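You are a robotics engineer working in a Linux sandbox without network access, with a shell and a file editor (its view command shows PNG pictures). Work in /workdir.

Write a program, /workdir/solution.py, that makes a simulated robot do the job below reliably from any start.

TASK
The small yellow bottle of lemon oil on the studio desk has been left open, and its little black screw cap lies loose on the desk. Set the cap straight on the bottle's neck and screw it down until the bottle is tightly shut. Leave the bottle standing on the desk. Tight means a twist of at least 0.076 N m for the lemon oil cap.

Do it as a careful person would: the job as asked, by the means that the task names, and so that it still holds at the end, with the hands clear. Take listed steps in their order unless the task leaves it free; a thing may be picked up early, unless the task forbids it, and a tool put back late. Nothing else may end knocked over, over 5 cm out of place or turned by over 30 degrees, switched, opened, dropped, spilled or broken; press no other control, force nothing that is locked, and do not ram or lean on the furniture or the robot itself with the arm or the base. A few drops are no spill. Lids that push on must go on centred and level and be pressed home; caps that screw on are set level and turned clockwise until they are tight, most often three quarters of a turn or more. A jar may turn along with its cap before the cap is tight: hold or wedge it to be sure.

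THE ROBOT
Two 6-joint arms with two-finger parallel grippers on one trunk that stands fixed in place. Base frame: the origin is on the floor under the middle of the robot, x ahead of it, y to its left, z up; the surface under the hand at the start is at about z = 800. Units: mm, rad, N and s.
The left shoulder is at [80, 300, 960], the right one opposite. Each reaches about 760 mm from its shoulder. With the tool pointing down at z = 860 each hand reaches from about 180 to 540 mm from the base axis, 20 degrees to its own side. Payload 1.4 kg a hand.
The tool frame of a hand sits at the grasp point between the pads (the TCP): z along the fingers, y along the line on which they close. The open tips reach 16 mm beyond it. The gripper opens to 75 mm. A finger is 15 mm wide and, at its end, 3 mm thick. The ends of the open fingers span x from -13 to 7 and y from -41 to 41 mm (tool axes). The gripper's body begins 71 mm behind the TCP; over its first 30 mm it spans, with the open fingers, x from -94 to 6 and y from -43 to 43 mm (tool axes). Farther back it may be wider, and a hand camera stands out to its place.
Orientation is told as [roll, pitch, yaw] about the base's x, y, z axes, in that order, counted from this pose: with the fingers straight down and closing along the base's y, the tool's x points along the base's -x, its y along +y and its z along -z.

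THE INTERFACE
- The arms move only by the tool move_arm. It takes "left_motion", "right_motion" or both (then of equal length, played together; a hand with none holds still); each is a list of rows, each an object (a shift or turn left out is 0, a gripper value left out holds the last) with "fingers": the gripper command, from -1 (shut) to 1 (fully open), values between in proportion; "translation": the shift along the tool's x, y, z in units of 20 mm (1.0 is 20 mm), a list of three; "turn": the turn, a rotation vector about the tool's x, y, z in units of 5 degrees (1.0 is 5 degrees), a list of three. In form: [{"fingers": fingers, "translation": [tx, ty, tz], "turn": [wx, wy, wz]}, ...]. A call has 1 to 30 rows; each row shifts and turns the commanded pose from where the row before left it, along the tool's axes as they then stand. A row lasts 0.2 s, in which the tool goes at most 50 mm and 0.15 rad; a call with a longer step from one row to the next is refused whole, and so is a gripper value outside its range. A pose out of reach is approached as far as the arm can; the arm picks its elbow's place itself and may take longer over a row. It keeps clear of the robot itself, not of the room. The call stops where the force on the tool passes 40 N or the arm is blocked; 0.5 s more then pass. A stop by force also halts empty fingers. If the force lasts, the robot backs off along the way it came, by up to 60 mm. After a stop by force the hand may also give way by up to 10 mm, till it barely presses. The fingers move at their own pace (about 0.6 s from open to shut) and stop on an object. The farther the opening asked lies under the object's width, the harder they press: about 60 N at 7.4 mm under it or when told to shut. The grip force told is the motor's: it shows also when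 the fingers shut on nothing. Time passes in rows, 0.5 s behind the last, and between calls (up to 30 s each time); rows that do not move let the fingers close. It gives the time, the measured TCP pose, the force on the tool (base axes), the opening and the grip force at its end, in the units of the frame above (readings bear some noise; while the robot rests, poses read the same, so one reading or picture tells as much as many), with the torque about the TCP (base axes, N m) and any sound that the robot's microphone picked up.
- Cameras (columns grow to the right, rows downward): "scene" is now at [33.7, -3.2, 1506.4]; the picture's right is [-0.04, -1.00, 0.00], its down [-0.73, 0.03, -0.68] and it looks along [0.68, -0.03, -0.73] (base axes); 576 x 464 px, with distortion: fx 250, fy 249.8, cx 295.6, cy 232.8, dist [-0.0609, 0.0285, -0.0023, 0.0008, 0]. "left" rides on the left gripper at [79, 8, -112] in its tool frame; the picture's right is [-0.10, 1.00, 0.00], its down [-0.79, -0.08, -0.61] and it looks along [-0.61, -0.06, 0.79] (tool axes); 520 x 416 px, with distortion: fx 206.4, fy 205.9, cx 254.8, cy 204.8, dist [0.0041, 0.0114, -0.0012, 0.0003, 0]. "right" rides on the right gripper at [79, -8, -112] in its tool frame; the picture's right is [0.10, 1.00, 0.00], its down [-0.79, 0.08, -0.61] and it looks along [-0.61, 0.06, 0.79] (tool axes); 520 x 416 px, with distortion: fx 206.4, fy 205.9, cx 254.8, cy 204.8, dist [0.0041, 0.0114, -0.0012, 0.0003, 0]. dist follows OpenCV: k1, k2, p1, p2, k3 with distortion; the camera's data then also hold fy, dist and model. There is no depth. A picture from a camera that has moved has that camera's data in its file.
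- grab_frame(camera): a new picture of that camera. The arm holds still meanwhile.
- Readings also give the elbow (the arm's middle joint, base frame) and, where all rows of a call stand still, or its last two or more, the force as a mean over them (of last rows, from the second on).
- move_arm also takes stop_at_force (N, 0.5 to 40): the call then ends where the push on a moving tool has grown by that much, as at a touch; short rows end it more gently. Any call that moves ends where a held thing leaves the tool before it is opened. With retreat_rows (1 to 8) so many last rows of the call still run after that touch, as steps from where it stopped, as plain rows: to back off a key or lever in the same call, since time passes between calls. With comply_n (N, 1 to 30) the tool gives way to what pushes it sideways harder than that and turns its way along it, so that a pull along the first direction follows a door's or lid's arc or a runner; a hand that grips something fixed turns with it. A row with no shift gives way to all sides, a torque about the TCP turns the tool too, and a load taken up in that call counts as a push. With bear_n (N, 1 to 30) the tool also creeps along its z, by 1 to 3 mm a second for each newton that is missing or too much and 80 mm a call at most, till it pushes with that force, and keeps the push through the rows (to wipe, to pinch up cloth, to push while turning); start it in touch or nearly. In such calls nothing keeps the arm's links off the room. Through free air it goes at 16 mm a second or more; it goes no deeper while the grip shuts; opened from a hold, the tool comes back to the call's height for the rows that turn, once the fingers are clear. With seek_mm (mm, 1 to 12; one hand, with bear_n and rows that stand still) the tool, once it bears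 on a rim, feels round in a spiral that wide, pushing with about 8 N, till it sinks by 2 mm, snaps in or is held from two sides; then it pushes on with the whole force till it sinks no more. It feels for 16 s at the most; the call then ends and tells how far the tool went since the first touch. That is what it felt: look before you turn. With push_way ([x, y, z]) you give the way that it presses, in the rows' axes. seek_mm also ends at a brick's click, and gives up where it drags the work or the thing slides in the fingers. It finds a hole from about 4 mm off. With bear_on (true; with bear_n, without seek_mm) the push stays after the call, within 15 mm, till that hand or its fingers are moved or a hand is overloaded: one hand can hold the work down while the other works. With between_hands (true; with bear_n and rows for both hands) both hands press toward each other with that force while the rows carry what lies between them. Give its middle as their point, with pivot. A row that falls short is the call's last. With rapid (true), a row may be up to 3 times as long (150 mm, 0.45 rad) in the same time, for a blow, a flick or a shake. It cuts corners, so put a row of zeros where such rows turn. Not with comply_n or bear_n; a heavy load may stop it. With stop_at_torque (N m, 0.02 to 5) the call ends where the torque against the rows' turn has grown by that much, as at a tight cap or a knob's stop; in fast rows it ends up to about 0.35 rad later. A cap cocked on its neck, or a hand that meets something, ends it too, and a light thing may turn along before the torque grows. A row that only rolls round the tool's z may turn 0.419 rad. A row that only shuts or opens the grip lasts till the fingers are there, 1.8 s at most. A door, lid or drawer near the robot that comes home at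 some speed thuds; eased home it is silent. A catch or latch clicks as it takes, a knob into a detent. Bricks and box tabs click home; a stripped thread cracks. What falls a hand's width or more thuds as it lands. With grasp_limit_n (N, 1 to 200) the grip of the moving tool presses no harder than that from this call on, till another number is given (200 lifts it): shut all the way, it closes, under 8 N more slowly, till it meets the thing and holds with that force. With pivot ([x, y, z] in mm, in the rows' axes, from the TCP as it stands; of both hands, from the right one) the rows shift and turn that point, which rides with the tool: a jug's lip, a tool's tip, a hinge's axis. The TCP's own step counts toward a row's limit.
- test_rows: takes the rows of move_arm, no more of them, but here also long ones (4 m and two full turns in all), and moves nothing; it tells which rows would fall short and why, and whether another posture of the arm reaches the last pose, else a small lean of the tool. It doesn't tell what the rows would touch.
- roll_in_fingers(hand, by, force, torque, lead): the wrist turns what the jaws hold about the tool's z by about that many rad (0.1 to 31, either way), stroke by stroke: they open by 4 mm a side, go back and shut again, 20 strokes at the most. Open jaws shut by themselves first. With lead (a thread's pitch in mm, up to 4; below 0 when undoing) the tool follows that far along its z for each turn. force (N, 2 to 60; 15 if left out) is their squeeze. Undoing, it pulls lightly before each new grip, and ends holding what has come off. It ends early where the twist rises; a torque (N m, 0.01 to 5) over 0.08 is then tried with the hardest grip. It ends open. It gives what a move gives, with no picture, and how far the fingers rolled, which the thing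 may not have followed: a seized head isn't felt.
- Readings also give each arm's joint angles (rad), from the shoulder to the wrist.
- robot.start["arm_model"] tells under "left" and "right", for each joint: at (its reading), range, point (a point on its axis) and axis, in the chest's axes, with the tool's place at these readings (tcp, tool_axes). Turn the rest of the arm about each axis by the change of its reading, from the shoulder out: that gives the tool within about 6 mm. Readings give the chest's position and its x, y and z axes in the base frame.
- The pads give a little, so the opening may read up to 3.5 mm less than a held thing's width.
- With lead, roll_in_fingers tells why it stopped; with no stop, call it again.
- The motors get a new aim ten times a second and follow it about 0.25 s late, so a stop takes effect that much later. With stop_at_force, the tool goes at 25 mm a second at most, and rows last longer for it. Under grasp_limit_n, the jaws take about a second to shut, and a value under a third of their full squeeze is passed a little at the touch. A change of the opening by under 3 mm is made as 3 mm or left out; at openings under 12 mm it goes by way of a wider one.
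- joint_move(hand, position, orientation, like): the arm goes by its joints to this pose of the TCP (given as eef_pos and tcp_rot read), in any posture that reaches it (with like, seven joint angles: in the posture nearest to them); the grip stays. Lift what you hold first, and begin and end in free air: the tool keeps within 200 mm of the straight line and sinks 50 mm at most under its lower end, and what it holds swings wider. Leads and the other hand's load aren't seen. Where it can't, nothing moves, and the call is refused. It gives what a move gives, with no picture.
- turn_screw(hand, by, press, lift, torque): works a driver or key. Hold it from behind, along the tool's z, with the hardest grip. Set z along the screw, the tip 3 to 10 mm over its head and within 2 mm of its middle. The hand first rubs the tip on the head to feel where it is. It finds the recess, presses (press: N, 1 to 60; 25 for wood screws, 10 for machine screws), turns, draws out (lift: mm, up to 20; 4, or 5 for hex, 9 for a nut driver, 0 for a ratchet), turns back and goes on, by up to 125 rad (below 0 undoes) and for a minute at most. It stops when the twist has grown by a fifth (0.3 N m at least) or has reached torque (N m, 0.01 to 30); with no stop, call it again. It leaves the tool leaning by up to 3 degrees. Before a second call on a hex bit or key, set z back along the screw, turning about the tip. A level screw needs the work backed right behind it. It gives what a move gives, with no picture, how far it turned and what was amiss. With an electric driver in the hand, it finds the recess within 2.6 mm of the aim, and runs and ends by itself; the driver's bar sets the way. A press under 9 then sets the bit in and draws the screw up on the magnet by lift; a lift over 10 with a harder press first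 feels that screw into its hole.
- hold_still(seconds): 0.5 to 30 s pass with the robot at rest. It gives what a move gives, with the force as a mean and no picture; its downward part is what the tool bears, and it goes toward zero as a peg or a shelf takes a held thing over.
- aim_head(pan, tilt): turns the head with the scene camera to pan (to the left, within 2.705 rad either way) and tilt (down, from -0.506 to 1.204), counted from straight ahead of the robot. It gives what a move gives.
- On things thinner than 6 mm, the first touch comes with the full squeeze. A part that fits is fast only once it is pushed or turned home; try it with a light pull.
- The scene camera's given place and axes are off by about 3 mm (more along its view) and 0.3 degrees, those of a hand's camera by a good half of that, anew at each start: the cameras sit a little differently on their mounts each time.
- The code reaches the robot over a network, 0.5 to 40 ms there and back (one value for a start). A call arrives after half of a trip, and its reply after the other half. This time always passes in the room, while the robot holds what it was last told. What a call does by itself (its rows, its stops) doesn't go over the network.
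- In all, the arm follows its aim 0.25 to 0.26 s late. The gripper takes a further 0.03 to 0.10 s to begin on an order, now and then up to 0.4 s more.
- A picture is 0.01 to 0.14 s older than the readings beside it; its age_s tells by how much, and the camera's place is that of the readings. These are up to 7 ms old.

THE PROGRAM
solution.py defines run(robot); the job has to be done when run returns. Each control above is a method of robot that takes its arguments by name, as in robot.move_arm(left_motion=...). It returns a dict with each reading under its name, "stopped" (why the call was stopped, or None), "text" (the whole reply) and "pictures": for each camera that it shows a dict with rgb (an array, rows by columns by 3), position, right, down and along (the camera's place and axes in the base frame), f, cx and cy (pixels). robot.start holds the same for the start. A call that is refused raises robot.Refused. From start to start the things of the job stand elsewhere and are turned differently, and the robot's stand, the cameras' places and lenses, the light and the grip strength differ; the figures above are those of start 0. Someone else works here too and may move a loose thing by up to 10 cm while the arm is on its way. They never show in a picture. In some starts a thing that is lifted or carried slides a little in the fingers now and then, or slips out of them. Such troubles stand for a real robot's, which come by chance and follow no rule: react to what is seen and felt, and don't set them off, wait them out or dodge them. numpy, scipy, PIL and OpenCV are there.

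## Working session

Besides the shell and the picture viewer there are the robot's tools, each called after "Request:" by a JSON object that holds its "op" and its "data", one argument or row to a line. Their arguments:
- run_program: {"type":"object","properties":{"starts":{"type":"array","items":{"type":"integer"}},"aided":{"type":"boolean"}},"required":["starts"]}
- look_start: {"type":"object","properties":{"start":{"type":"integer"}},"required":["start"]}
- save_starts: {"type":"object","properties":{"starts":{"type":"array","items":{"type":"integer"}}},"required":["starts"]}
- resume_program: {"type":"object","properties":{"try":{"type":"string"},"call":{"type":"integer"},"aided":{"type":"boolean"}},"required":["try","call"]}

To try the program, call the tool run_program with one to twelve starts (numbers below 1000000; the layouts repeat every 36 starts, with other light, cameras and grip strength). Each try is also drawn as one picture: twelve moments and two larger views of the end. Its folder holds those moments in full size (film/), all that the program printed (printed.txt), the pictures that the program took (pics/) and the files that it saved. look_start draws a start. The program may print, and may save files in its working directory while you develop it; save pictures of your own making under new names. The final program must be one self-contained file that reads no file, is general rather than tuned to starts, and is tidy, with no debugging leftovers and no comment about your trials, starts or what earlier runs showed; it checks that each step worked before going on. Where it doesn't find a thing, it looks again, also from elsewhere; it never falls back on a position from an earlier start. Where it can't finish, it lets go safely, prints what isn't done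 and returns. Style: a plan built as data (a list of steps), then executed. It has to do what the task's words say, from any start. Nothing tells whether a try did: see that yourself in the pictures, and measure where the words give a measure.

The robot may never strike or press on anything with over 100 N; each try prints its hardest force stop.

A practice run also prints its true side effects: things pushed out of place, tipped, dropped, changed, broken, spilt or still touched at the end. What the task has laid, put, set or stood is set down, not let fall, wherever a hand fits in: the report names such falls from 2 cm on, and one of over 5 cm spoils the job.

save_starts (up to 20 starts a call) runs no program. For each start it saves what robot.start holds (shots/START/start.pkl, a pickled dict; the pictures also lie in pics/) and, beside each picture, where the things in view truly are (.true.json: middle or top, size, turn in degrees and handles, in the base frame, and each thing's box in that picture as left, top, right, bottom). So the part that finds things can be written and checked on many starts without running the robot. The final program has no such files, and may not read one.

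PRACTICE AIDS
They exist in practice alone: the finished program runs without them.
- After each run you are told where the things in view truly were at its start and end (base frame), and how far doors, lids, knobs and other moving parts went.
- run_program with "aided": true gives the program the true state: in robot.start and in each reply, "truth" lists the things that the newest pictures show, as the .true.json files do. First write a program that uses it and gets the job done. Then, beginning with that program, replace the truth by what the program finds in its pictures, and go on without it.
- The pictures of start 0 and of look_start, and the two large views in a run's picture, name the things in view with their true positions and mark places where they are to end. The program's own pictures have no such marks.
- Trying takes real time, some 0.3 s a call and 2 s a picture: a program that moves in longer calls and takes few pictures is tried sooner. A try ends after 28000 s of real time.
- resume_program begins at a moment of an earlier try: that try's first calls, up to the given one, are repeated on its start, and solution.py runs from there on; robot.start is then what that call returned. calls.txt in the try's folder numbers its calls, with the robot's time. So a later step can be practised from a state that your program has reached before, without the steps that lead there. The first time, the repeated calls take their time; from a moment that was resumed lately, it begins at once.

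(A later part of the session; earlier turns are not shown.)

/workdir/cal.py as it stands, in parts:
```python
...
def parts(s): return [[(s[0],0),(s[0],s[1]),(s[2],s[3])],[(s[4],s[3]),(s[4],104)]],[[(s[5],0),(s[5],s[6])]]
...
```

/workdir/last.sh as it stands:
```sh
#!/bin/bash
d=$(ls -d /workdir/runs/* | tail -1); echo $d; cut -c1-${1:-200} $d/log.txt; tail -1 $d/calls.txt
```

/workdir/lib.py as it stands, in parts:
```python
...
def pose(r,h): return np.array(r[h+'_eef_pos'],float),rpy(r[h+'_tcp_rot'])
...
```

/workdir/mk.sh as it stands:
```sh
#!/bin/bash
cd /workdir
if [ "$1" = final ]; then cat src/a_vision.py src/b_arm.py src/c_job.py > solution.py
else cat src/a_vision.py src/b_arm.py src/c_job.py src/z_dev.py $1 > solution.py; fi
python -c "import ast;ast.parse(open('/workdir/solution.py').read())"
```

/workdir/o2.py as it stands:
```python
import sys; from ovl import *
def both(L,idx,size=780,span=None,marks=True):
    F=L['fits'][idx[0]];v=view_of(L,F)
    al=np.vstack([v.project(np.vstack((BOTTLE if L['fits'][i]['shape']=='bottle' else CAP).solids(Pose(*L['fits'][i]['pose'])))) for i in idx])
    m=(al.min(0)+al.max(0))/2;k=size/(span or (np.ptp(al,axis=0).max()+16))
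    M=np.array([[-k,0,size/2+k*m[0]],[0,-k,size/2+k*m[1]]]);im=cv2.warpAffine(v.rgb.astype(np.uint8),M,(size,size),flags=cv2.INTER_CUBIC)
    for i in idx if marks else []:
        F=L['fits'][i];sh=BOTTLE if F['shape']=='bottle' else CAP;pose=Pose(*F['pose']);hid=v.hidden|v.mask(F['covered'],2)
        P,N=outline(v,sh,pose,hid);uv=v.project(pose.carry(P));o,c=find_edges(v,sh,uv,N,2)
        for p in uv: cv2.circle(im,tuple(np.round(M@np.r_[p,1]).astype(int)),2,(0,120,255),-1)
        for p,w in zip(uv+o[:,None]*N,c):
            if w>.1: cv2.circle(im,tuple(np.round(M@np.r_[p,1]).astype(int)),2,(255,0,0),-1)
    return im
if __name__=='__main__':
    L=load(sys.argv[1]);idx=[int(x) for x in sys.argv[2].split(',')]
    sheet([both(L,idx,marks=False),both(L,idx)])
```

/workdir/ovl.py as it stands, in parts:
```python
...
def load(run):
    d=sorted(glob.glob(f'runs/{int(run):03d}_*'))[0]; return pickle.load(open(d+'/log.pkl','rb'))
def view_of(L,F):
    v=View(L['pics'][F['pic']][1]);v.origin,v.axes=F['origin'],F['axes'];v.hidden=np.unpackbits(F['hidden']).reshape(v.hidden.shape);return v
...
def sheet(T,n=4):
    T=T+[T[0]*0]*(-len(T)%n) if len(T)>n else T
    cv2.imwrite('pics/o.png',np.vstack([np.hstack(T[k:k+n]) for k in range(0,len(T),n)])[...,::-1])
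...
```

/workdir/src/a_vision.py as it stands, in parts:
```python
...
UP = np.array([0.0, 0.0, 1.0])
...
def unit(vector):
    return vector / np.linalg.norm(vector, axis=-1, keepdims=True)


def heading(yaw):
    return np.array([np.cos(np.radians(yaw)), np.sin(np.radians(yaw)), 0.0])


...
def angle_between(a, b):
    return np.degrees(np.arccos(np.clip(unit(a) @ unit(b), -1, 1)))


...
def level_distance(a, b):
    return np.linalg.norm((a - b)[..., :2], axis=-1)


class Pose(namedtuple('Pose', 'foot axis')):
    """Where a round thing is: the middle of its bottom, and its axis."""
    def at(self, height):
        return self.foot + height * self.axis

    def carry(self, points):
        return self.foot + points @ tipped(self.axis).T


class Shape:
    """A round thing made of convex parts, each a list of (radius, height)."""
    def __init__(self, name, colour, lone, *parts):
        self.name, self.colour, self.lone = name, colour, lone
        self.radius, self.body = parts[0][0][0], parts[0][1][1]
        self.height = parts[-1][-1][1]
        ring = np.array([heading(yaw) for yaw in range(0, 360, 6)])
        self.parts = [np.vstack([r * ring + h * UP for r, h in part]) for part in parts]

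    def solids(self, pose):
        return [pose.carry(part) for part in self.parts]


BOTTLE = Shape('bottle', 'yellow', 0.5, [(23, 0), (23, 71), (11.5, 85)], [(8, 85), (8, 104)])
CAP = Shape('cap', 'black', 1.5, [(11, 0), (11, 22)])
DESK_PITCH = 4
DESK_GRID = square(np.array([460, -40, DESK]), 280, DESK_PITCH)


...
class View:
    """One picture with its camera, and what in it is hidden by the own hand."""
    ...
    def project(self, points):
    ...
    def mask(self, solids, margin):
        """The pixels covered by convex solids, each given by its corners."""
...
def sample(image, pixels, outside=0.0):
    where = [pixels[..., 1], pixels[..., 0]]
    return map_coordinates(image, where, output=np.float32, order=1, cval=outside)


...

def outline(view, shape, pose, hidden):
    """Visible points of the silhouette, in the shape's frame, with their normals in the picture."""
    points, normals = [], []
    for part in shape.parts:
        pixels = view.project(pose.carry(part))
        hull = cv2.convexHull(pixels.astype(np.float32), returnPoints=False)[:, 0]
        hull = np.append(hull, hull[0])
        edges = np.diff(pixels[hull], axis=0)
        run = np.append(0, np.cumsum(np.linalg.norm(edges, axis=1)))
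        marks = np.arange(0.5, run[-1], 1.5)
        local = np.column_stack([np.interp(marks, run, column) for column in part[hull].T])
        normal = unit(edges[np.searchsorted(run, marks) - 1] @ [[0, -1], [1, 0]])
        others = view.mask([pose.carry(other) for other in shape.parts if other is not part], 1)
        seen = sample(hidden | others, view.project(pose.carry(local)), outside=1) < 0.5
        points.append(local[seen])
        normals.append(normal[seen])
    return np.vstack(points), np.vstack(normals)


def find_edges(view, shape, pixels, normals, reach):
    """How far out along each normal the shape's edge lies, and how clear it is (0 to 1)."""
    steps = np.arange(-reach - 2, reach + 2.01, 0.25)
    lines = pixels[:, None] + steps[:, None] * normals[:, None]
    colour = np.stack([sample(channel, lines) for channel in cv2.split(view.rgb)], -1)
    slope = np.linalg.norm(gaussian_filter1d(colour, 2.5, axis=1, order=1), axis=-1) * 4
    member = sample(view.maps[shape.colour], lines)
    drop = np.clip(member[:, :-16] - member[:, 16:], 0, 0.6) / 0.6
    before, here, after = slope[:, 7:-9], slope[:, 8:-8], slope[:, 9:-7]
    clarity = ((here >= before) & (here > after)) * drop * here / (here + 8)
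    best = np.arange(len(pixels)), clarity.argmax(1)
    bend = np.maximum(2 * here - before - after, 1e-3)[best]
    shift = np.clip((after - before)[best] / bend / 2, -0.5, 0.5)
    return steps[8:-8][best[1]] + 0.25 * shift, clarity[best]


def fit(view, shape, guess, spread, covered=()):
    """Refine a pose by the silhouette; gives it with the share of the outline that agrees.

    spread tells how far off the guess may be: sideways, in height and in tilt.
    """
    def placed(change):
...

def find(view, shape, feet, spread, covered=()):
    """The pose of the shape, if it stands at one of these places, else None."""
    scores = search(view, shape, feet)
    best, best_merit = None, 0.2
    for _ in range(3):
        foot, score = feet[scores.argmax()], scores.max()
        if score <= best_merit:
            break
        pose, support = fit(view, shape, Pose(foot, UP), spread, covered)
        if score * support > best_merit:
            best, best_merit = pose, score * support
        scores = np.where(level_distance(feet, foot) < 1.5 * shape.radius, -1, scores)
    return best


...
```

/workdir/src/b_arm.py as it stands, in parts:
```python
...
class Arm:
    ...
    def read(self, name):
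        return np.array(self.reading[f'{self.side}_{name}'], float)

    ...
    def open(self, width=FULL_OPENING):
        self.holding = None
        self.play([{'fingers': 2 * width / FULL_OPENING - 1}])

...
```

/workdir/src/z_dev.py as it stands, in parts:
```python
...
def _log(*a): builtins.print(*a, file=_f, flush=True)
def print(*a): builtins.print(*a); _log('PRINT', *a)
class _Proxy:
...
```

View /workdir/pics/o.png

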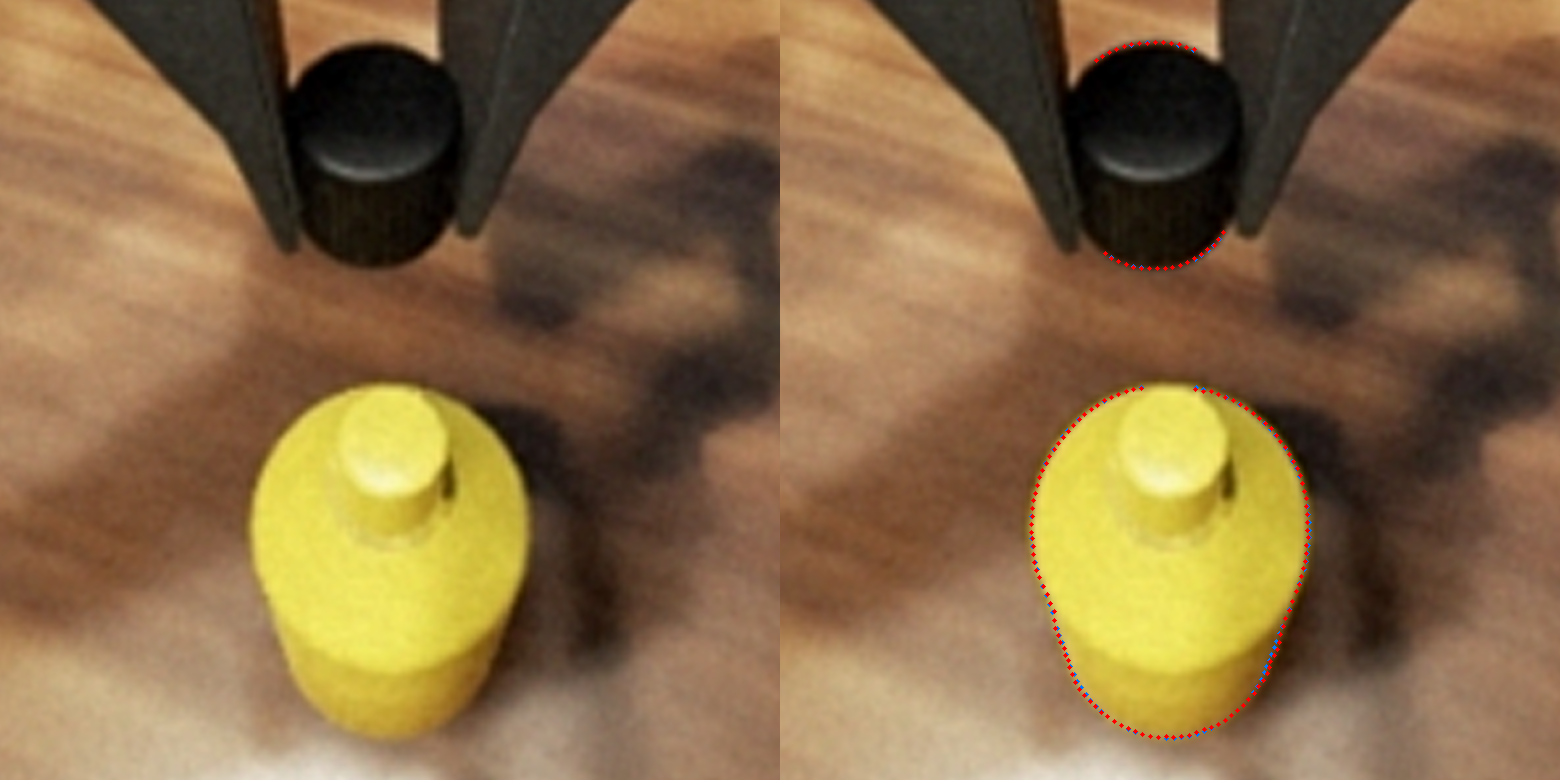

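```bash
cd /workdir; cat > o3.py <<'E'
import sys; from ovl import *
ring=np.array([heading(y) for y in range(0,360,8)])
def circ(L,i,size=520,pose=None,rings=None):
    F=L['fits'][i];v=view_of(L,F);sh=BOTTLE if F['shape']=='bottle' else CAP;pose=pose or Pose(*F['pose'])
    al=v.project(np.vstack(sh.solids(pose)));m=(al.min(0)+al.max(0))/2;k=size/(np.ptp(al,axis=0).max()+12)
    M=np.array([[-k,0,size/2+k*m[0]],[0,-k,size/2+k*m[1]]]);im=cv2.warpAffine(v.rgb.astype(np.uint8),M,(size,size),flags=cv2.INTER_CUBIC);im0=im.copy()
    for r,h in rings or ([(23,0),(23,71),(11.5,85),(8,85),(8,104)] if sh is BOTTLE else [(11,0),(11,22)]):
        for p in v.project(pose.carry(r*ring+h*UP)): cv2.circle(im,tuple(np.round((M@np.r_[p,1])*16).astype(int)),16,(0,0,255),-1,cv2.LINE_AA,4)
    cv2.putText(im,f'{i}',(3,14),0,.5,(255,0,255),1)
    return im0,im
if __name__=='__main__':
    T=[]
    for a in sys.argv[1:]:
        run,idx=a.split(':');L=load(run);T+=[circ(L,int(i)) for i in idx.split(',')]
    sheet([t[0] for t in T]+[t[1] for t in T],len(T))
E
python o3.py 19:3,10,15
```

```text
(no output)
```

View /workdir/pics/o.png

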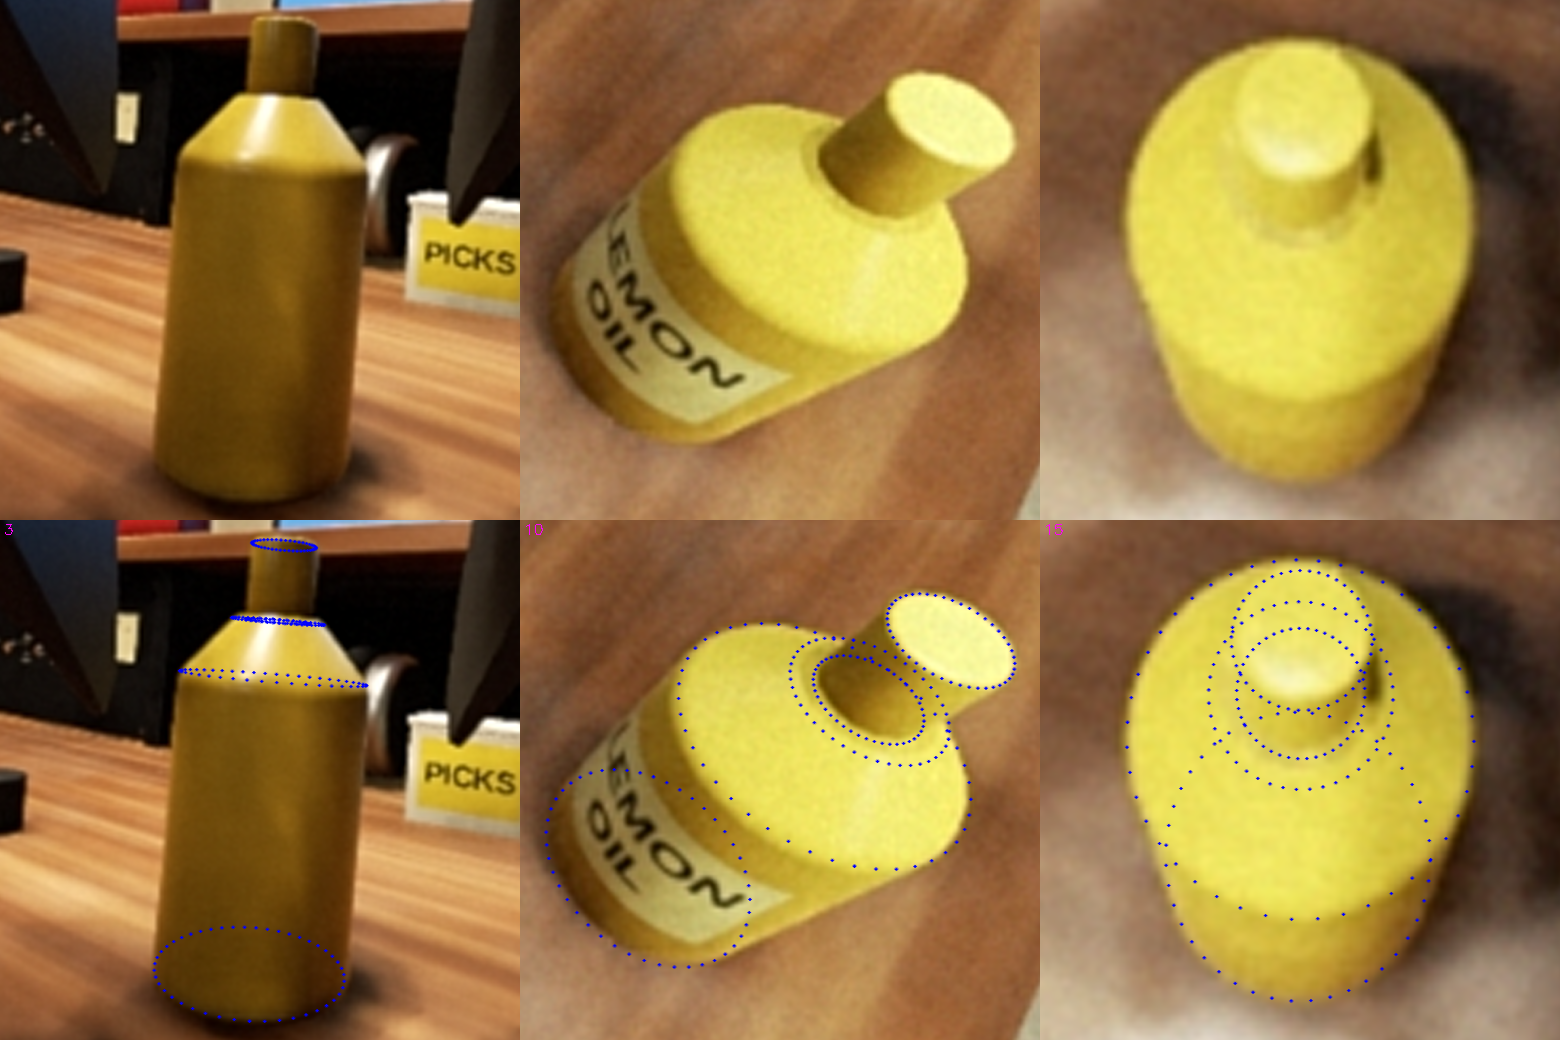

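```bash
cd /workdir; cat > x1.py <<'E'
def run(robot):
    r=_Proxy(robot)
    def show(x): _log(x['left_eef_pos'],np.degrees(x['left_tcp_rot']),x['left_ft_force'],x['left_gripper_width'],x['time'],x['stopped'],[l for l in x['text'].split('\n') if not l.startswith(('left_', 'right_', 'chest', 'head', 'time'))]); r.grab_frame(camera='left')
    show(r.move_arm(left_motion=[{}]))
    show(r.move_arm(left_motion=[{}]*3,bear_n=4,seek_mm=4))
    show(r.move_arm(left_motion=[{}]*3,bear_n=4,seek_mm=6))
    pickle.dump(_L, open('log.pkl', 'wb'))
E
./mk.sh x1.py
```

```text
(no output)
```

Request:
{"op": "resume_program", "data": {
  "try": "019_start13",
  "call": 197,
  "aided": true
}}

```text
start 13: the program ran to its end; ended at 210 s after 6 calls; force stops 0; side effects: lemon oil/cap is still touched; picture: runs/022_start13/film.png
truly, at the start (base frame, mm): lemon oil bottle middle [408.0, -105.0, 852.0], turned 142.0 degrees; headphones middle [421.0, 295.0, 842.0], turned -70.0 degrees; headphone lead middle [395.0, 473.0, 808.0]; chorus pedal footswitch middle [596.0, -167.0, 847.0], slid to -0.0 (shut 0.0, open 4.0); gate pedal middle [600.0, -245.0, 820.0], turned -95.0 degrees; microphone boom middle [415.0, -405.0, 1027.0], turned to -0.0 degrees (shut -5.0, open 45.0); left control key middle [267.0, 186.0, 678.0], slid to -0.0 (shut 0.0, open 2.0); gate pedal level knob middle [635.0, -233.0, 848.0], turned to 108.0 degrees (shut 0.0, open 270.0); gate pedal depth knob middle [633.0, -263.0, 848.0], turned to 108.0 degrees (shut 0.0, open 270.0); left alt key middle [267.0, 157.0, 678.0], slid to -0.0 (shut 0.0, open 2.0); chorus pedal middle [630.0, -165.0, 820.0], turned -86.0 degrees; pick box lid middle [620.0, -85.0, 849.0],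 turned -78.0 degrees; preamp power switch middle [632.0, -340.0, 911.0], turned to 38.0 degrees (shut 0.0, open 38.0); lemon oil cap middle [430.0, 40.0, 811.0], turned -90.0 degrees; pick box middle [620.0, -85.0, 823.0], turned -78.0 degrees; chorus pedal depth knob middle [665.0, -178.0, 848.0], turned to 108.0 degrees (shut 0.0, open 270.0)
truly, at the end (base frame, mm): lemon oil bottle middle [313.0, -9.0, 853.0], turned 155.0 degrees; lemon oil cap middle [313.0, -11.0, 916.0], turned -25.0 degrees; microphone boom middle [415.0, -405.0, 1027.0], turned to -0.0 degrees (shut -5.0, open 45.0); right alt key middle [267.0, -16.0, 678.0], slid to -0.0 (shut 0.0, open 2.0); right control key middle [267.0, -46.0, 678.0], slid to -0.0 (shut 0.0, open 2.0); computer keyboard middle [309.0, 20.0, 667.0], turned -90.0 degrees; space bar middle [267.0, 60.0, 678.0], slid to -0.0 (shut 0.0, open 2.0); left alt key middle [267.0, 157.0, 678.0], slid to -0.0 (shut 0.0, open 2.0); gate pedal footswitch middle [566.0, -242.0, 847.0], slid to -0.0 (shut 0.0, open 4.0); headphones middle [421.0, 295.0, 842.0], turned -70.0 degrees; left control key middle [267.0, 186.0, 678.0], slid to -0.0 (shut 0.0, open 2.0); pick box lid middle [620.0, -85.0, 849.0], turned -78.0 degrees; chorus pedal footswitch middle [596.0, -167.0, 847.0], slid to -0.0 (shut 0.0, open 4.0); pick box middle [620.0, -85.0, 823.0], turned -78.0 degrees; keyboard tray middle [500.0, -62.0, 649.0], slid to 0.0 (shut 0.0, open 260.0); gate pedal middle [600.0, -245.0, 820.0], turned -95.0 degrees
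truly, parts that move: chorus pedal footswitch slides from 0 (shut) to 4 (open) mm: -0 at the start, -0 to -0 on the way, -0 at the end; microphone boom turns from -5 (shut) to 45 (open) degrees: -0 at the start, -0 to -0 on the way, -0 at the end; left control key slides from 0 (shut) to 2 (open) mm: -0 at the start, -0 to -0 on the way, -0 at the end; gate pedal level knob turns from 0 (shut) to 270 (open) degrees: 108 at the start, 108 to 108 on the way, 108 at the end; gate pedal depth knob turns from 0 (shut) to 270 (open) degrees: 108 at the start, 108 to 108 on the way, 108 at the end; left alt key slides from 0 (shut) to 2 (open) mm: -0 at the start, -0 to -0 on the way, -0 at the end; preamp power switch turns from 0 (shut) to 38 (open) degrees: 38 at the start, 38 to 38 on the way, 38 at the end; chorus pedal depth knob turns from 0 (shut) to 270 (open) degrees: 108 at the start, 108 to 108 on the way, 108 at the end
```

```bash
cd /workdir; ./last.sh 600
```

```text
/workdir/runs/022_start13
[307.3, -14.7, 920.8] [-0.8 -1.  28.6] [-1.5, 3.0, -0.7] 20.9 175.5 None ["left joints allow a turn about the tool's z of: [3.491, -0.698]"]
 pic0 @2 left b[311, -9, 852] t0 y155 c[309, -10, 915] t0 y-24
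[308.9, -14.8, 920.1] [-4.  -0.7 29. ] [-1.4, 0.1, 8.4] 20.9 192.9 None ["left joints allow a turn about the tool's z of: [3.491, -0.698]", 'the left tool went since the first touch: [-0.2, 0.2, 0.5]']
 pic1 @4 left b[311, -9, 852] t0 y155 c[309, -11, 916] t3 y-24
[313.3, -14.1, 920.1] [-2.3  0.9 28.6] [-5.5, 3.6, 6.3] 20.9 209.7 None ["left joints allow a turn about the tool's z of: [3.491, -0.698]", 'the left tool went since the first touch: [4.1, 0.3, 0.5]']
 pic2 @6 left b[313, -9, 853] t2 y155 c[313, -11, 916] t3 y-25
203 209.8 s grab_frame
```

```bash
cd /workdir; cat > z.py <<'E'
import sys; from ovl import *
T=[]
for a in sys.argv[1:]:
    run,i,x0,y0,w,h=[int(x) for x in a.split(':')];cam,p,t=load(run)['pics'][i];im=p['rgb']
    if cam!='scene': im=im[::-1,::-1]
    im=im[y0:y0+h,x0:x0+w].astype(np.float32);im=(255*(im/im.max())**.6).astype(np.uint8);k=960/h
    T.append(cv2.resize(im,None,fx=k,fy=k,interpolation=cv2.INTER_CUBIC))
cv2.imwrite('pics/o.png',np.hstack(T)[...,::-1])
E
python z.py 20:0:205:145:105:220 19:2:215:170:85:175 19:1:215:250:85:165; ls runs/006_start13/pics | head -30; cat runs/006_start13/pics/$(ls runs/006_start13/pics | grep json | head -1) | head -c 900
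```

```text
000_left.json
000_left.png
000_right.json
000_right.png
000_scene.json
000_scene.png
008_right.json
008_right.png
011_right.json
011_right.png
014_right.json
014_right.png
018_right.json
018_right.png
026_right.json
026_right.png
032_right.json
032_right.png
038_right.json
038_right.png
044_left.json
044_left.png
052_left.json
052_left.png
054_left.json
054_left.png
056_left.json
056_left.png
057_right.json
057_right.png
{"position": [226.8, 309.2, 996.0], "right": [0.0999, 0.995, 0.0018], "down": [0.7837, -0.0798, 0.6161], "along": [0.6131, -0.0601, -0.7877], "f": 206.4, "cx": 254.8, "cy": 204.8, "fy": 205.9, "dist": [0.0041, 0.0114, -0.0012, 0.0003, 0], "model": "radial", "age_s": 0.026}
```

View /workdir/pics/o.png

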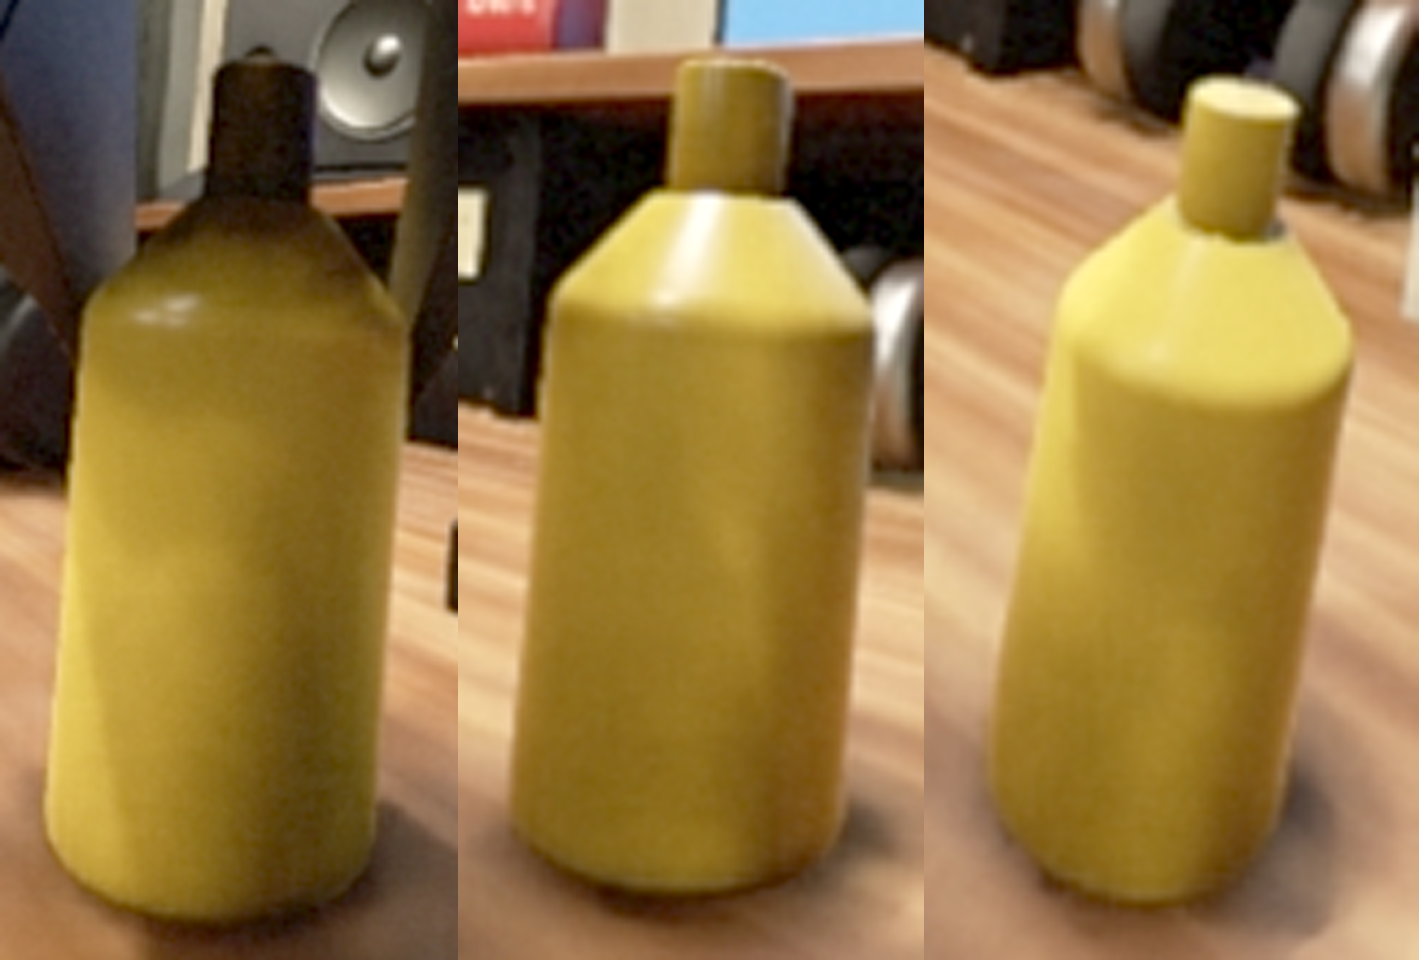

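```bash
cd /workdir; python - <<'E'
import re
s=open('src/a_vision.py').read()
a=s.index('def outline(');b=s.index('def find(view')
new='''def outline(view, shape, pose, hidden):
    """Visible points of the parts' outlines, in the shape's frame.

    Also gives their normals in the picture, and which of them lie before another part.
    """
    solids, found = shape.solids(pose), []
    from_above = angle_between(view.origin - pose.at(shape.height), pose.axis) < 70
    for index, part in enumerate(shape.parts):
        pixels = view.project(solids[index])
        hull = cv2.convexHull(pixels.astype(np.float32), returnPoints=False)[:, 0]
        hull = np.append(hull, hull[0])
        edges = np.diff(pixels[hull], axis=0)
        run = np.append(0, np.cumsum(np.linalg.norm(edges, axis=1)))
        marks = np.arange(0.5, run[-1], 1.5)
        points = np.column_stack([np.interp(marks, run, column) for column in part[hull].T])
        normals = unit(edges[np.searchsorted(run, marks) - 1] @ [[0, -1], [1, 0]])
        pixels = view.project(pose.carry(points))
        inner = sample(view.mask(solids[:index], 0), pixels + 1.5 * normals) > 0.5
        covered = sample(hidden | view.mask(solids[index + 1:], 1), pixels, outside=1) > 0.5
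        seen = ~covered & (from_above | ~inner)
        found.append((points[seen], normals[seen], inner[seen]))
    return [np.concatenate(column) for column in zip(*found)]


def find_edges(view, shape, pixels, normals, inner, reach):
    """How far out along each normal the shape's edge lies, and how clear it is (0 to 1)."""
    steps = np.arange(-reach - 2, reach + 2.01, 0.25)
    lines = pixels[:, None] + steps[:, None] * normals[:, None]
    colour = np.stack([sample(channel, lines) for channel in cv2.split(view.rgb)], -1)
    slope = np.linalg.norm(gaussian_filter1d(colour, 2.5, axis=1, order=1), axis=-1) * 4
    member = sample(view.maps[shape.colour], lines)
    drop = np.clip(member[:, :-16] - member[:, 16:], 0, 0.6) / 0.6
    drop[inner] = reach <= 3
    before, here, after = slope[:, 7:-9], slope[:, 8:-8], slope[:, 9:-7]
    clarity = ((here >= before) & (here > after)) * drop * here ** 2 / (here ** 2 + 80)
    best = np.arange(len(pixels)), clarity.argmax(1)
    bend = np.maximum(2 * here - before - after, 1e-3)[best]
    shift = np.clip((after - before)[best] / bend / 2, -0.5, 0.5)
    return steps[8:-8][best[1]] + 0.25 * shift, clarity[best]


def fit(view, shape, guess, spread, covered=()):
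    """Refine a pose by the outline; gives it with the share of the outline that agrees.

    spread tells how far off the guess may be: sideways, in height and in tilt.
    """
    def placed(change):
        return Pose(guess.foot + change[:3], unit(guess.axis + np.append(change[3:], 0)))

    hidden = view.hidden | view.mask(covered, 2)
    prior = np.diag(np.array([spread[0], spread[0], spread[1], *np.radians([spread[2]] * 2)]) ** -2.0)
    change = np.zeros(5)
    for reach in (7, 5, 3, 2, 1.5):
        points, normals, inner = outline(view, shape, placed(change), hidden)
        if np.sum(~inner) < 12:
            return guess, 0.0
        pixels = view.project(placed(change).carry(points))
        offsets, clarity = find_edges(view, shape, pixels, normals, inner, reach)
        edges = pixels + offsets[:, None] * normals

        def misses(trial):
            return np.sum((view.project(placed(trial).carry(points)) - edges) * normals, axis=1)

        miss = misses(change)
        slopes = np.column_stack([(misses(change + d) - miss) / 1e-3 for d in 1e-3 * np.eye(5)])
        for _ in range(6):
            weighted = slopes.T * clarity / (1 + (miss / (0.25 * reach)) ** 2) / EDGE_NOISE ** 2
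            step = -np.linalg.solve(weighted @ slopes + prior, weighted @ miss + prior @ change)
            change, miss = change + step, miss + slopes @ step
    return placed(change), np.mean(((np.abs(miss) < 0.8) & (clarity > 0.05))[~inner])


'''
s=s[:a]+new+s[b:]
s=s.replace("BOTTLE = Shape('bottle', 'yellow', 0.5, [(23, 0), (23, 71), (11.5, 85)], [(8, 85), (8, 104)])",
"BOTTLE = Shape('bottle', 'yellow', 0.5, [(22, 0), (23, 1.5), (23, 70), (10, 86)], [(8, 86), (8, 104)], [(8, 104)])")
s=s.replace("self.radius, self.body = parts[0][0][0], parts[0][1][1]","self.radius, self.body = max(parts[0])")
s=s.replace("DESK_PITCH = 4\n","DESK_PITCH = 4\nEDGE_NOISE = 0.6\n")
open('src/a_vision.py','w').write(s)
for f in ('ovl.py','o2.py'):
    t=open(f).read().replace('P,N=outline','P,N,I=outline').replace('uv,N,2)','uv,N,I,2)');open(f,'w').write(t)
E
cat > collect.py <<'E'
import glob,json,pickle,sys
from ovl import *
from PIL import Image
# every hand picture of the early runs in which a bare bottle is found
out=[]
for f in sorted(glob.glob('runs/00[3-6]_*/pics/*_[lr]*.json')):
    p=json.load(open(f));p['rgb']=np.array(Image.open(f[:-4]+'png'))[...,:3]
    v=View(p)
    pose=find(v,BOTTLE,DESK_GRID[level_distance(DESK_GRID,v.origin)<300],(10,8,5))
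    if pose is None: continue
    pose,q=fit(v,BOTTLE,pose,(10,8,5));d=np.linalg.norm(pose.at(50)-v.origin)
    if q>.6 and d<330: out.append((f,p,tuple(pose),q));print(f,pose.foot.round(),round(q,2),round(d),round(angle_between(v.origin-pose.at(50),UP)))
pickle.dump(out,open('early.pkl','wb'))
E
python collect.py
```

```text
runs/003_start0/pics/032_right.json [ 443. -214.  794.] 0.65 286 37
runs/003_start0/pics/035_right.json [ 444. -214.  794.] 0.89 254 30
runs/003_start0/pics/037_right.json [ 443. -215.  796.] 0.94 244 28
runs/003_start0/pics/039_right.json [ 445. -213.  794.] 0.91 253 30
runs/003_start0/pics/042_right.json [ 447. -214.  796.] 0.91 248 45
runs/003_start0/pics/044_right.json [ 450. -214.  796.] 0.86 232 70
runs/003_start0/pics/046_right.json [ 455. -212.  796.] 0.8 219 84
runs/003_start0/pics/057_right.json [ 445. -217.  798.] 0.96 313 38
runs/004_start21/pics/006_left.json [568.  79. 792.] 0.86 328 46
runs/006_start13/pics/000_right.json [ 413. -103.  803.] 0.75 219 49
runs/006_start13/pics/008_right.json [ 409. -103.  790.] 0.72 198 79
runs/006_start13/pics/011_right.json [ 404. -106.  792.] 0.65 137 81
runs/006_start13/pics/018_right.json [ 402. -101.  803.] 0.64 135 81
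runs/006_start13/pics/026_right.json [334. -40. 792.] 0.7 136 75
runs/006_start13/pics/038_right.json [329. -41. 795.] 0.79 245 61
runs/006_start13/pics/044_left.json [337. -49. 798.] 0.9 198 47
runs/006_start13/pics/052_left.json [338. -47. 799.] 0.77 168 59
runs/006_start13/pics/054_left.json [338. -48. 799.] 0.79 169 58
runs/006_start13/pics/056_left.json [339. -47. 799.] 0.93 224 40
runs/006_start13/pics/057_right.json [328. -44. 794.] 0.85 244 61
runs/006_start13/pics/065_left.json [336. -48. 800.] 0.83 214 25
runs/006_start13/pics/066_right.json [328. -45. 794.] 0.84 245 61
```

```bash
cd /workdir; cat > calib.py <<'E'
import pickle,sys
from ovl import *
from scipy.optimize import least_squares
from scipy.sparse import lil_matrix
np.set_printoptions(precision=2,suppress=True,linewidth=170)
V=[]
for f,p,pose,q in pickle.load(open('early.pkl','rb')):
    if any(k in f for k in ('011_r','018_r','026_r','065_l','066_r','032_r')): continue
    V.append([f[5:],View(p),Pose(*pose),()])
for run,idx in eval(sys.argv[1]):
    L=load(run)
    for i in idx:
        F=L['fits'][i];V.append([f'{run}:{i}',view_of(L,F),Pose(*F['pose']),F['covered']])
def mk(x): return Shape('bottle','yellow',.5,[(x[0],0),(23,x[1]),(23,x[2]),(x[3],x[4])],[(x[5],x[4]),(x[5],104)],[(x[5],104)])
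x=np.array([22,1.5,70,10,86,8,0.])
def sd(px,E):
    h=px[cv2.convexHull(px.astype(np.float32),returnPoints=False)[:,0]];e=np.roll(h,-1,0)-h;n=unit(e@[[0,-1],[1,0]])
    return ((E[:,None]-h)*n).sum(-1).max(1)
for it in range(3):
    sh=mk(x);D=[]
    for w in V:
        _,v,pose,cov=w;pose,q=fit(v,sh,pose,(10,8,8),cov);w[2]=pose
        P,N,I=outline(v,sh,pose,v.hidden|v.mask(cov,2));uv=v.project(pose.carry(P));o,c=find_edges(v,sh,uv,N,I,1.5)
        part=np.where(P[:,2]>103.99,2,np.where(np.hypot(P[:,0],P[:,1])<x[5]+.1,1,0))
        if angle_between(v.origin-pose.at(104),UP)>70: part[part==2]=1
        k=c>.15;D.append((uv[k]+o[k,None]*N[k],c[k],part[k],I[k]))
    def res(z,raw=False):
        sh=mk(z[:7]);out=[]
        for j,(w,(E,c,part,I)) in enumerate(zip(V,D)):
            d=z[7+5*j:12+5*j];pose=Pose(w[2].foot+d[:3],unit(w[2].axis+np.r_[d[3:]/60,0]));S=sh.solids(pose);r=np.zeros(len(E))
            for k in range(3):
                if (part==k).any(): r[part==k]=sd(w[1].project(S[k]),E[part==k])
            out.append(r-z[6]*~I if raw else (r-z[6]*~I)*np.sqrt(c))
        return out if raw else np.r_[np.concatenate(out),z[6]*float(sys.argv[2])]
    n=sum(len(d[0]) for d in D);J=lil_matrix((n+1,7+5*len(V)));J[:,:7]=1;a=0
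    for j,d in enumerate(D): J[a:a+len(d[0]),7+5*j:12+5*j]=1;a+=len(d[0])
    s=least_squares(res,np.r_[x,np.zeros(5*len(V))],jac_sparsity=J,loss='cauchy',f_scale=.3,diff_step=None,max_nfev=25);x=s.x[:7];print(x,round(s.cost,1))
for j,(w,r,d) in enumerate(zip(V,res(s.x,True),D)):
    print(w[0],w[2].foot+s.x[7+5*j:10+5*j],np.degrees(w[2].axis[:2])+s.x[10+5*j:12+5*j],'mad',round(np.median(abs(r)),2),[int((d[2]==k).sum()) for k in range(3)])
E
time python calib.py "[(19,[2,3,7,10,15,17,21,25,29,33])]" 100; python calib.py "[(19,[2,3,7,10,15,17,21,25,29,33])]" 0.1 | head -3
```

```text
[22.13  1.79 69.88  9.86 86.21  7.93  0.05] 138.1
[22.24  1.93 69.83  9.81 86.26  7.91  0.  ] 135.2
[22.3   2.01 69.78  9.8  86.28  7.89  0.  ] 131.2
003_start0/pics/035_right.json [ 443.68 -214.62  794.11] [0.94 1.18] mad 0.19 [91, 22, 29]
003_start0/pics/037_right.json [ 443.23 -215.01  796.14] [0.37 0.82] mad 0.23 [95, 19, 32]
003_start0/pics/039_right.json [ 444.77 -213.37  794.02] [1.23 1.62] mad 0.21 [96, 22, 30]
003_start0/pics/042_right.json [ 447.27 -214.21  795.93] [-0.29  0.25] mad 0.2 [116, 29, 21]
003_start0/pics/044_right.json [ 450.01 -214.    796.48] [2.02 0.49] mad 0.25 [129, 29, 0]
003_start0/pics/046_right.json [ 455.7  -211.48  796.41] [-8.41 -2.27] mad 0.24 [141, 28, 0]
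003_start0/pics/057_right.json [ 444.97 -216.54  798.16] [0.05 1.54] mad 0.15 [95, 20, 26]
004_start21/pics/006_left.json [567.86  78.99 792.41] [-0.38 -3.02] mad 0.22 [130, 31, 35]
006_start13/pics/000_right.json [ 412.8  -102.88  803.8 ] [ 2.17 -2.36] mad 0.24 [122, 47, 43]
006_start13/pics/008_right.json [ 412.9  -100.98  789.92] [-6.44 -9.24] mad 0.26 [126, 34, 0]
006_start13/pics/038_right.json [329.07 -41.55 794.98] [ 5.51 -1.59] mad 0.2 [111, 28, 0]
006_start13/pics/044_left.json [337.11 -49.01 798.31] [-0.79  0.67] mad 0.19 [198, 60, 21]
006_start13/pics/052_left.json [337.81 -47.52 799.32] [-0.92  1.12] mad 0.26 [180, 0, 0]
006_start13/pics/054_left.json [337.79 -48.28 799.4 ] [-0.99  0.97] mad 0.25 [182, 0, 0]
006_start13/pics/056_left.json [338.64 -47.   799.15] [-0.69  0.57] mad 0.17 [160, 49, 54]
006_start13/pics/057_right.json [328.26 -44.27 794.49] [6.22 0.98] mad 0.25 [116, 28, 0]
19:2 [ 400.32 -101.5   788.71] [ 2.76 -4.11] mad 0.29 [166, 34, 0]
19:3 [ 404.5  -111.36  790.24] [5.61 3.54] mad 0.32 [178, 37, 0]
19:7 [312.51 -16.37 798.99] [-0.93  0.78] mad 0.22 [208, 67, 67]
19:10 [311.5  -13.21 798.95] [0.05 0.31] mad 0.18 [157, 48, 54]
19:15 [309.6  -12.92 798.11] [0.65 0.16] mad 0.15 [119, 22, 43]
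19:17 [309.36 -12.55 799.13] [0.24 0.06] mad 0.19 [101, 21, 0]
19:21 [310.53 -11.64 800.  ] [-1.   -0.34] mad 0.22 [100, 24, 1]
19:25 [309.7  -12.13 799.37] [0.32 0.04] mad 0.18 [101, 25, 10]
19:29 [309.66 -12.54 799.12] [0.26 0.11] mad 0.17 [102, 19, 7]
19:33 [309.34 -12.51 799.35] [0.3  0.23] mad 0.16 [103, 22, 7]
[22.16  1.83 69.86  9.85 86.21  7.93  0.05] 137.5
[22.24  2.01 69.78  9.8  86.27  7.89  0.03] 134.9
[22.29  2.12 69.71  9.79 86.29  7.87  0.02] 130.4
real	1m22.825s
user	1m20.575s
sys	0m1.590s
```

```bash
cd /workdir; sed -i 's/\[(22, 0), (23, 1.5), (23, 70), (10, 86)\], \[(8, 86), (8, 104)\], \[(8, 104)\]/[(22.2, 0), (23, 2), (23, 69.8), (9.8, 86.3)],\n               [(7.9, 86.3), (7.9, 104)], [(7.9, 104)]/' src/a_vision.py; python o3.py 19:9,12,14
```

```text
(no output)
```

View /workdir/pics/o.png

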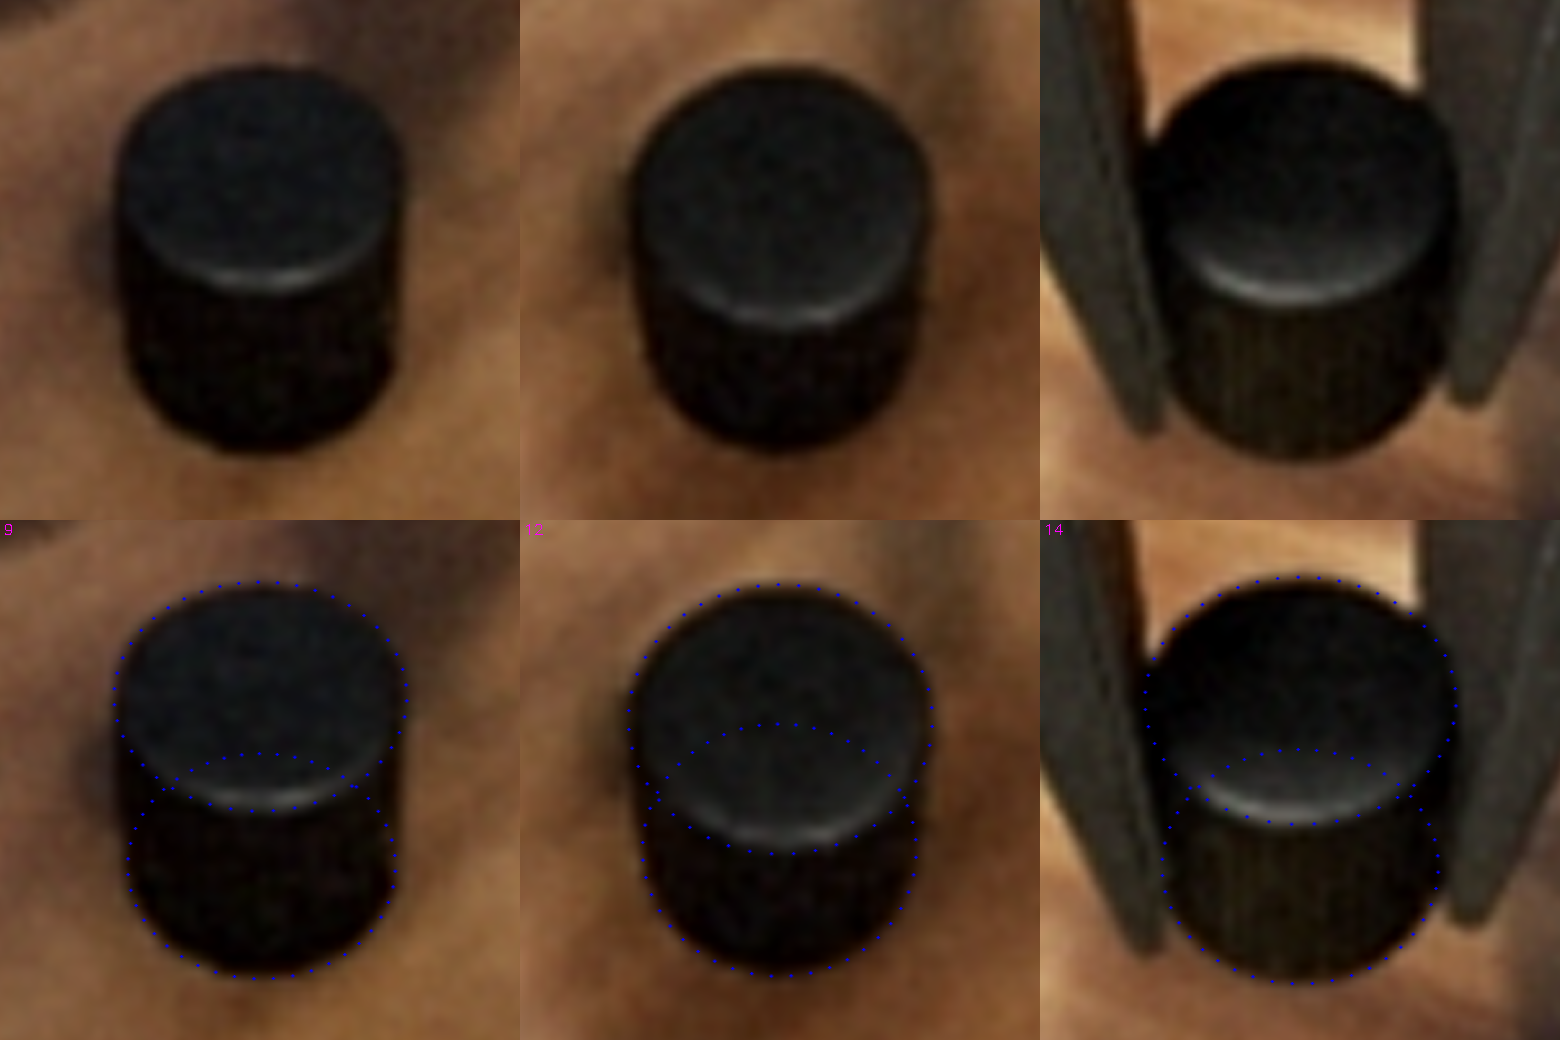

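```bash
cd /workdir; cat > ev.py <<'E'
import sys; from ovl import *
np.set_printoptions(precision=2,suppress=True,linewidth=170)
def pairs(L):
    F=L['fits']
    return [(F[i],F[i+1]) for i in range(len(F)-1) if F[i]['shape']=='cap' and F[i+1]['shape']=='bottle' and len(F[i+1]['covered']) and F[i]['pic']==F[i+1]['pic']]
def score(L,cap,bot,tilt,show=False):
    out=[]
    for A,B in pairs(L):
        v=view_of(L,A);c,_=fit(v,cap,Pose(*A['guess']),A['spread']);b,_=fit(v,bot,Pose(*B['guess']),(3,3,tilt),cap.solids(c))
        t=L['pics'][A['pic']][2];tr=np.array(t['cap']['centre'])-t['bottle']['centre']-np.array([0,0,63])
        u=unit((c.foot-v.origin)*[1,1,0]);M=np.array([u,np.cross(UP,u),UP])
        e=M@(c.at(11)-11*UP-b.at(104)-tr);out.append(e)
        if show: print(A['pic'],'err',e,'true',M@tr,'ax',np.degrees(M@b.axis)[:2],'foot',b.foot)
    out=np.array(out);return out.mean(0),out.std(0)
if __name__=='__main__':
    L=load(19)
    for bev in (0,1,1.5):
        cap=Shape('cap','black',1.5,[(11,0),(11,22-bev),(11-bev,22)])
        for tilt in (.2,3): print(bev,tilt,score(L,cap,BOTTLE,tilt,bev==1 and tilt==3))
E
python ev.py
```

```text
0 0.2 (array([ 2.47, -0.29, -2.12]), array([0.45, 0.27, 0.46]))
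0 3 (array([ 2.43, -0.26, -1.74]), array([1.25, 0.25, 0.53]))
1 0.2 (array([ 1.2 , -0.3 ,  0.29]), array([0.44, 0.27, 0.46]))
11 err [0.53 0.26 2.18] true [25.89  1.7  20.  ] ax [ 0.67 -0.11] foot [309.6  -12.92 798.14]
12 err [ 0.79 -0.53  0.83] true [-2.23 -0.14  8.  ] ax [ 0.28 -0.02] foot [309.33 -12.56 799.  ]
13 err [ 0.87 -0.58  1.1 ] true [-3.15  0.24  8.  ] ax [0.58 0.04] foot [310.22 -11.86 799.19]
14 err [ 3.55 -0.61  0.73] true [-3.15  0.24  8.  ] ax [-0.94  0.07] foot [310.57 -11.61 799.74]
15 err [ 0.07 -0.43  0.92] true [-0.92  0.39  9.  ] ax [ 0.53 -0.16] foot [310.15 -11.96 798.54]
16 err [ 0.36 -0.15  0.34] true [-1.31 -0.52 13.  ] ax [ 0.33 -0.08] foot [309.71 -12.12 799.29]
17 err [ 0.68 -0.02  0.22] true [-2.23 -0.16  9.  ] ax [0.55 0.09] foot [309.65 -12.6  799.37]
18 err [ 0.63 -0.35  0.58] true [-1.84  0.78 12.  ] ax [ 0.29 -0.01] foot [309.66 -12.55 799.08]
19 err [ 3.92 -0.11  0.35] true [-3.15  0.26  7.  ] ax [-1.24 -0.11] foot [309.8  -12.55 799.31]
20 err [ 1.45 -0.07 -0.07] true [-2.62 -1.07 13.  ] ax [0.39 0.08] foot [309.34 -12.5  799.3 ]
21 err [ 3.55 -0.58 -0.2 ] true [-2.76  1.18  8.  ] ax [-1.29 -0.2 ] foot [310.04 -12.11 799.9 ]
22 err [ 0.91 -0.25  0.82] true [-3.15  0.26  9.  ] ax [0.64 0.01] foot [310.07 -11.89 798.82]
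23 err [1.06 0.12 0.38] true [-1.69 -1.46 14.  ] ax [ 0.28 -0.03] foot [310.06 -11.66 799.39]
24 err [-0.07 -0.3   0.64] true [-1.84  0.78  9.  ] ax [0.62 0.06] foot [310.09 -12.16 799.15]
25 err [ 1.36 -0.11  0.65] true [-2.23 -0.15  9.  ] ax [ 0.56 -0.04] foot [309.73 -12.22 798.92]
26 err [-0.03 -0.39  0.89] true [-1.84  0.78  8.  ] ax [ 0.55 -0.  ] foot [309.77 -12.7  799.  ]
27 err [ 0.17 -0.5   1.09] true [-1.84  0.78 11.  ] ax [ 0.59 -0.13] foot [309.36 -12.33 798.87]
1 3 (array([ 1.16, -0.27,  0.67]), array([1.24, 0.25, 0.52]))
1.5 0.2 (array([ 0.55, -0.3 ,  1.54]), array([0.44, 0.27, 0.45]))
1.5 3 (array([ 0.51, -0.27,  1.92]), array([1.24, 0.25, 0.52]))
```

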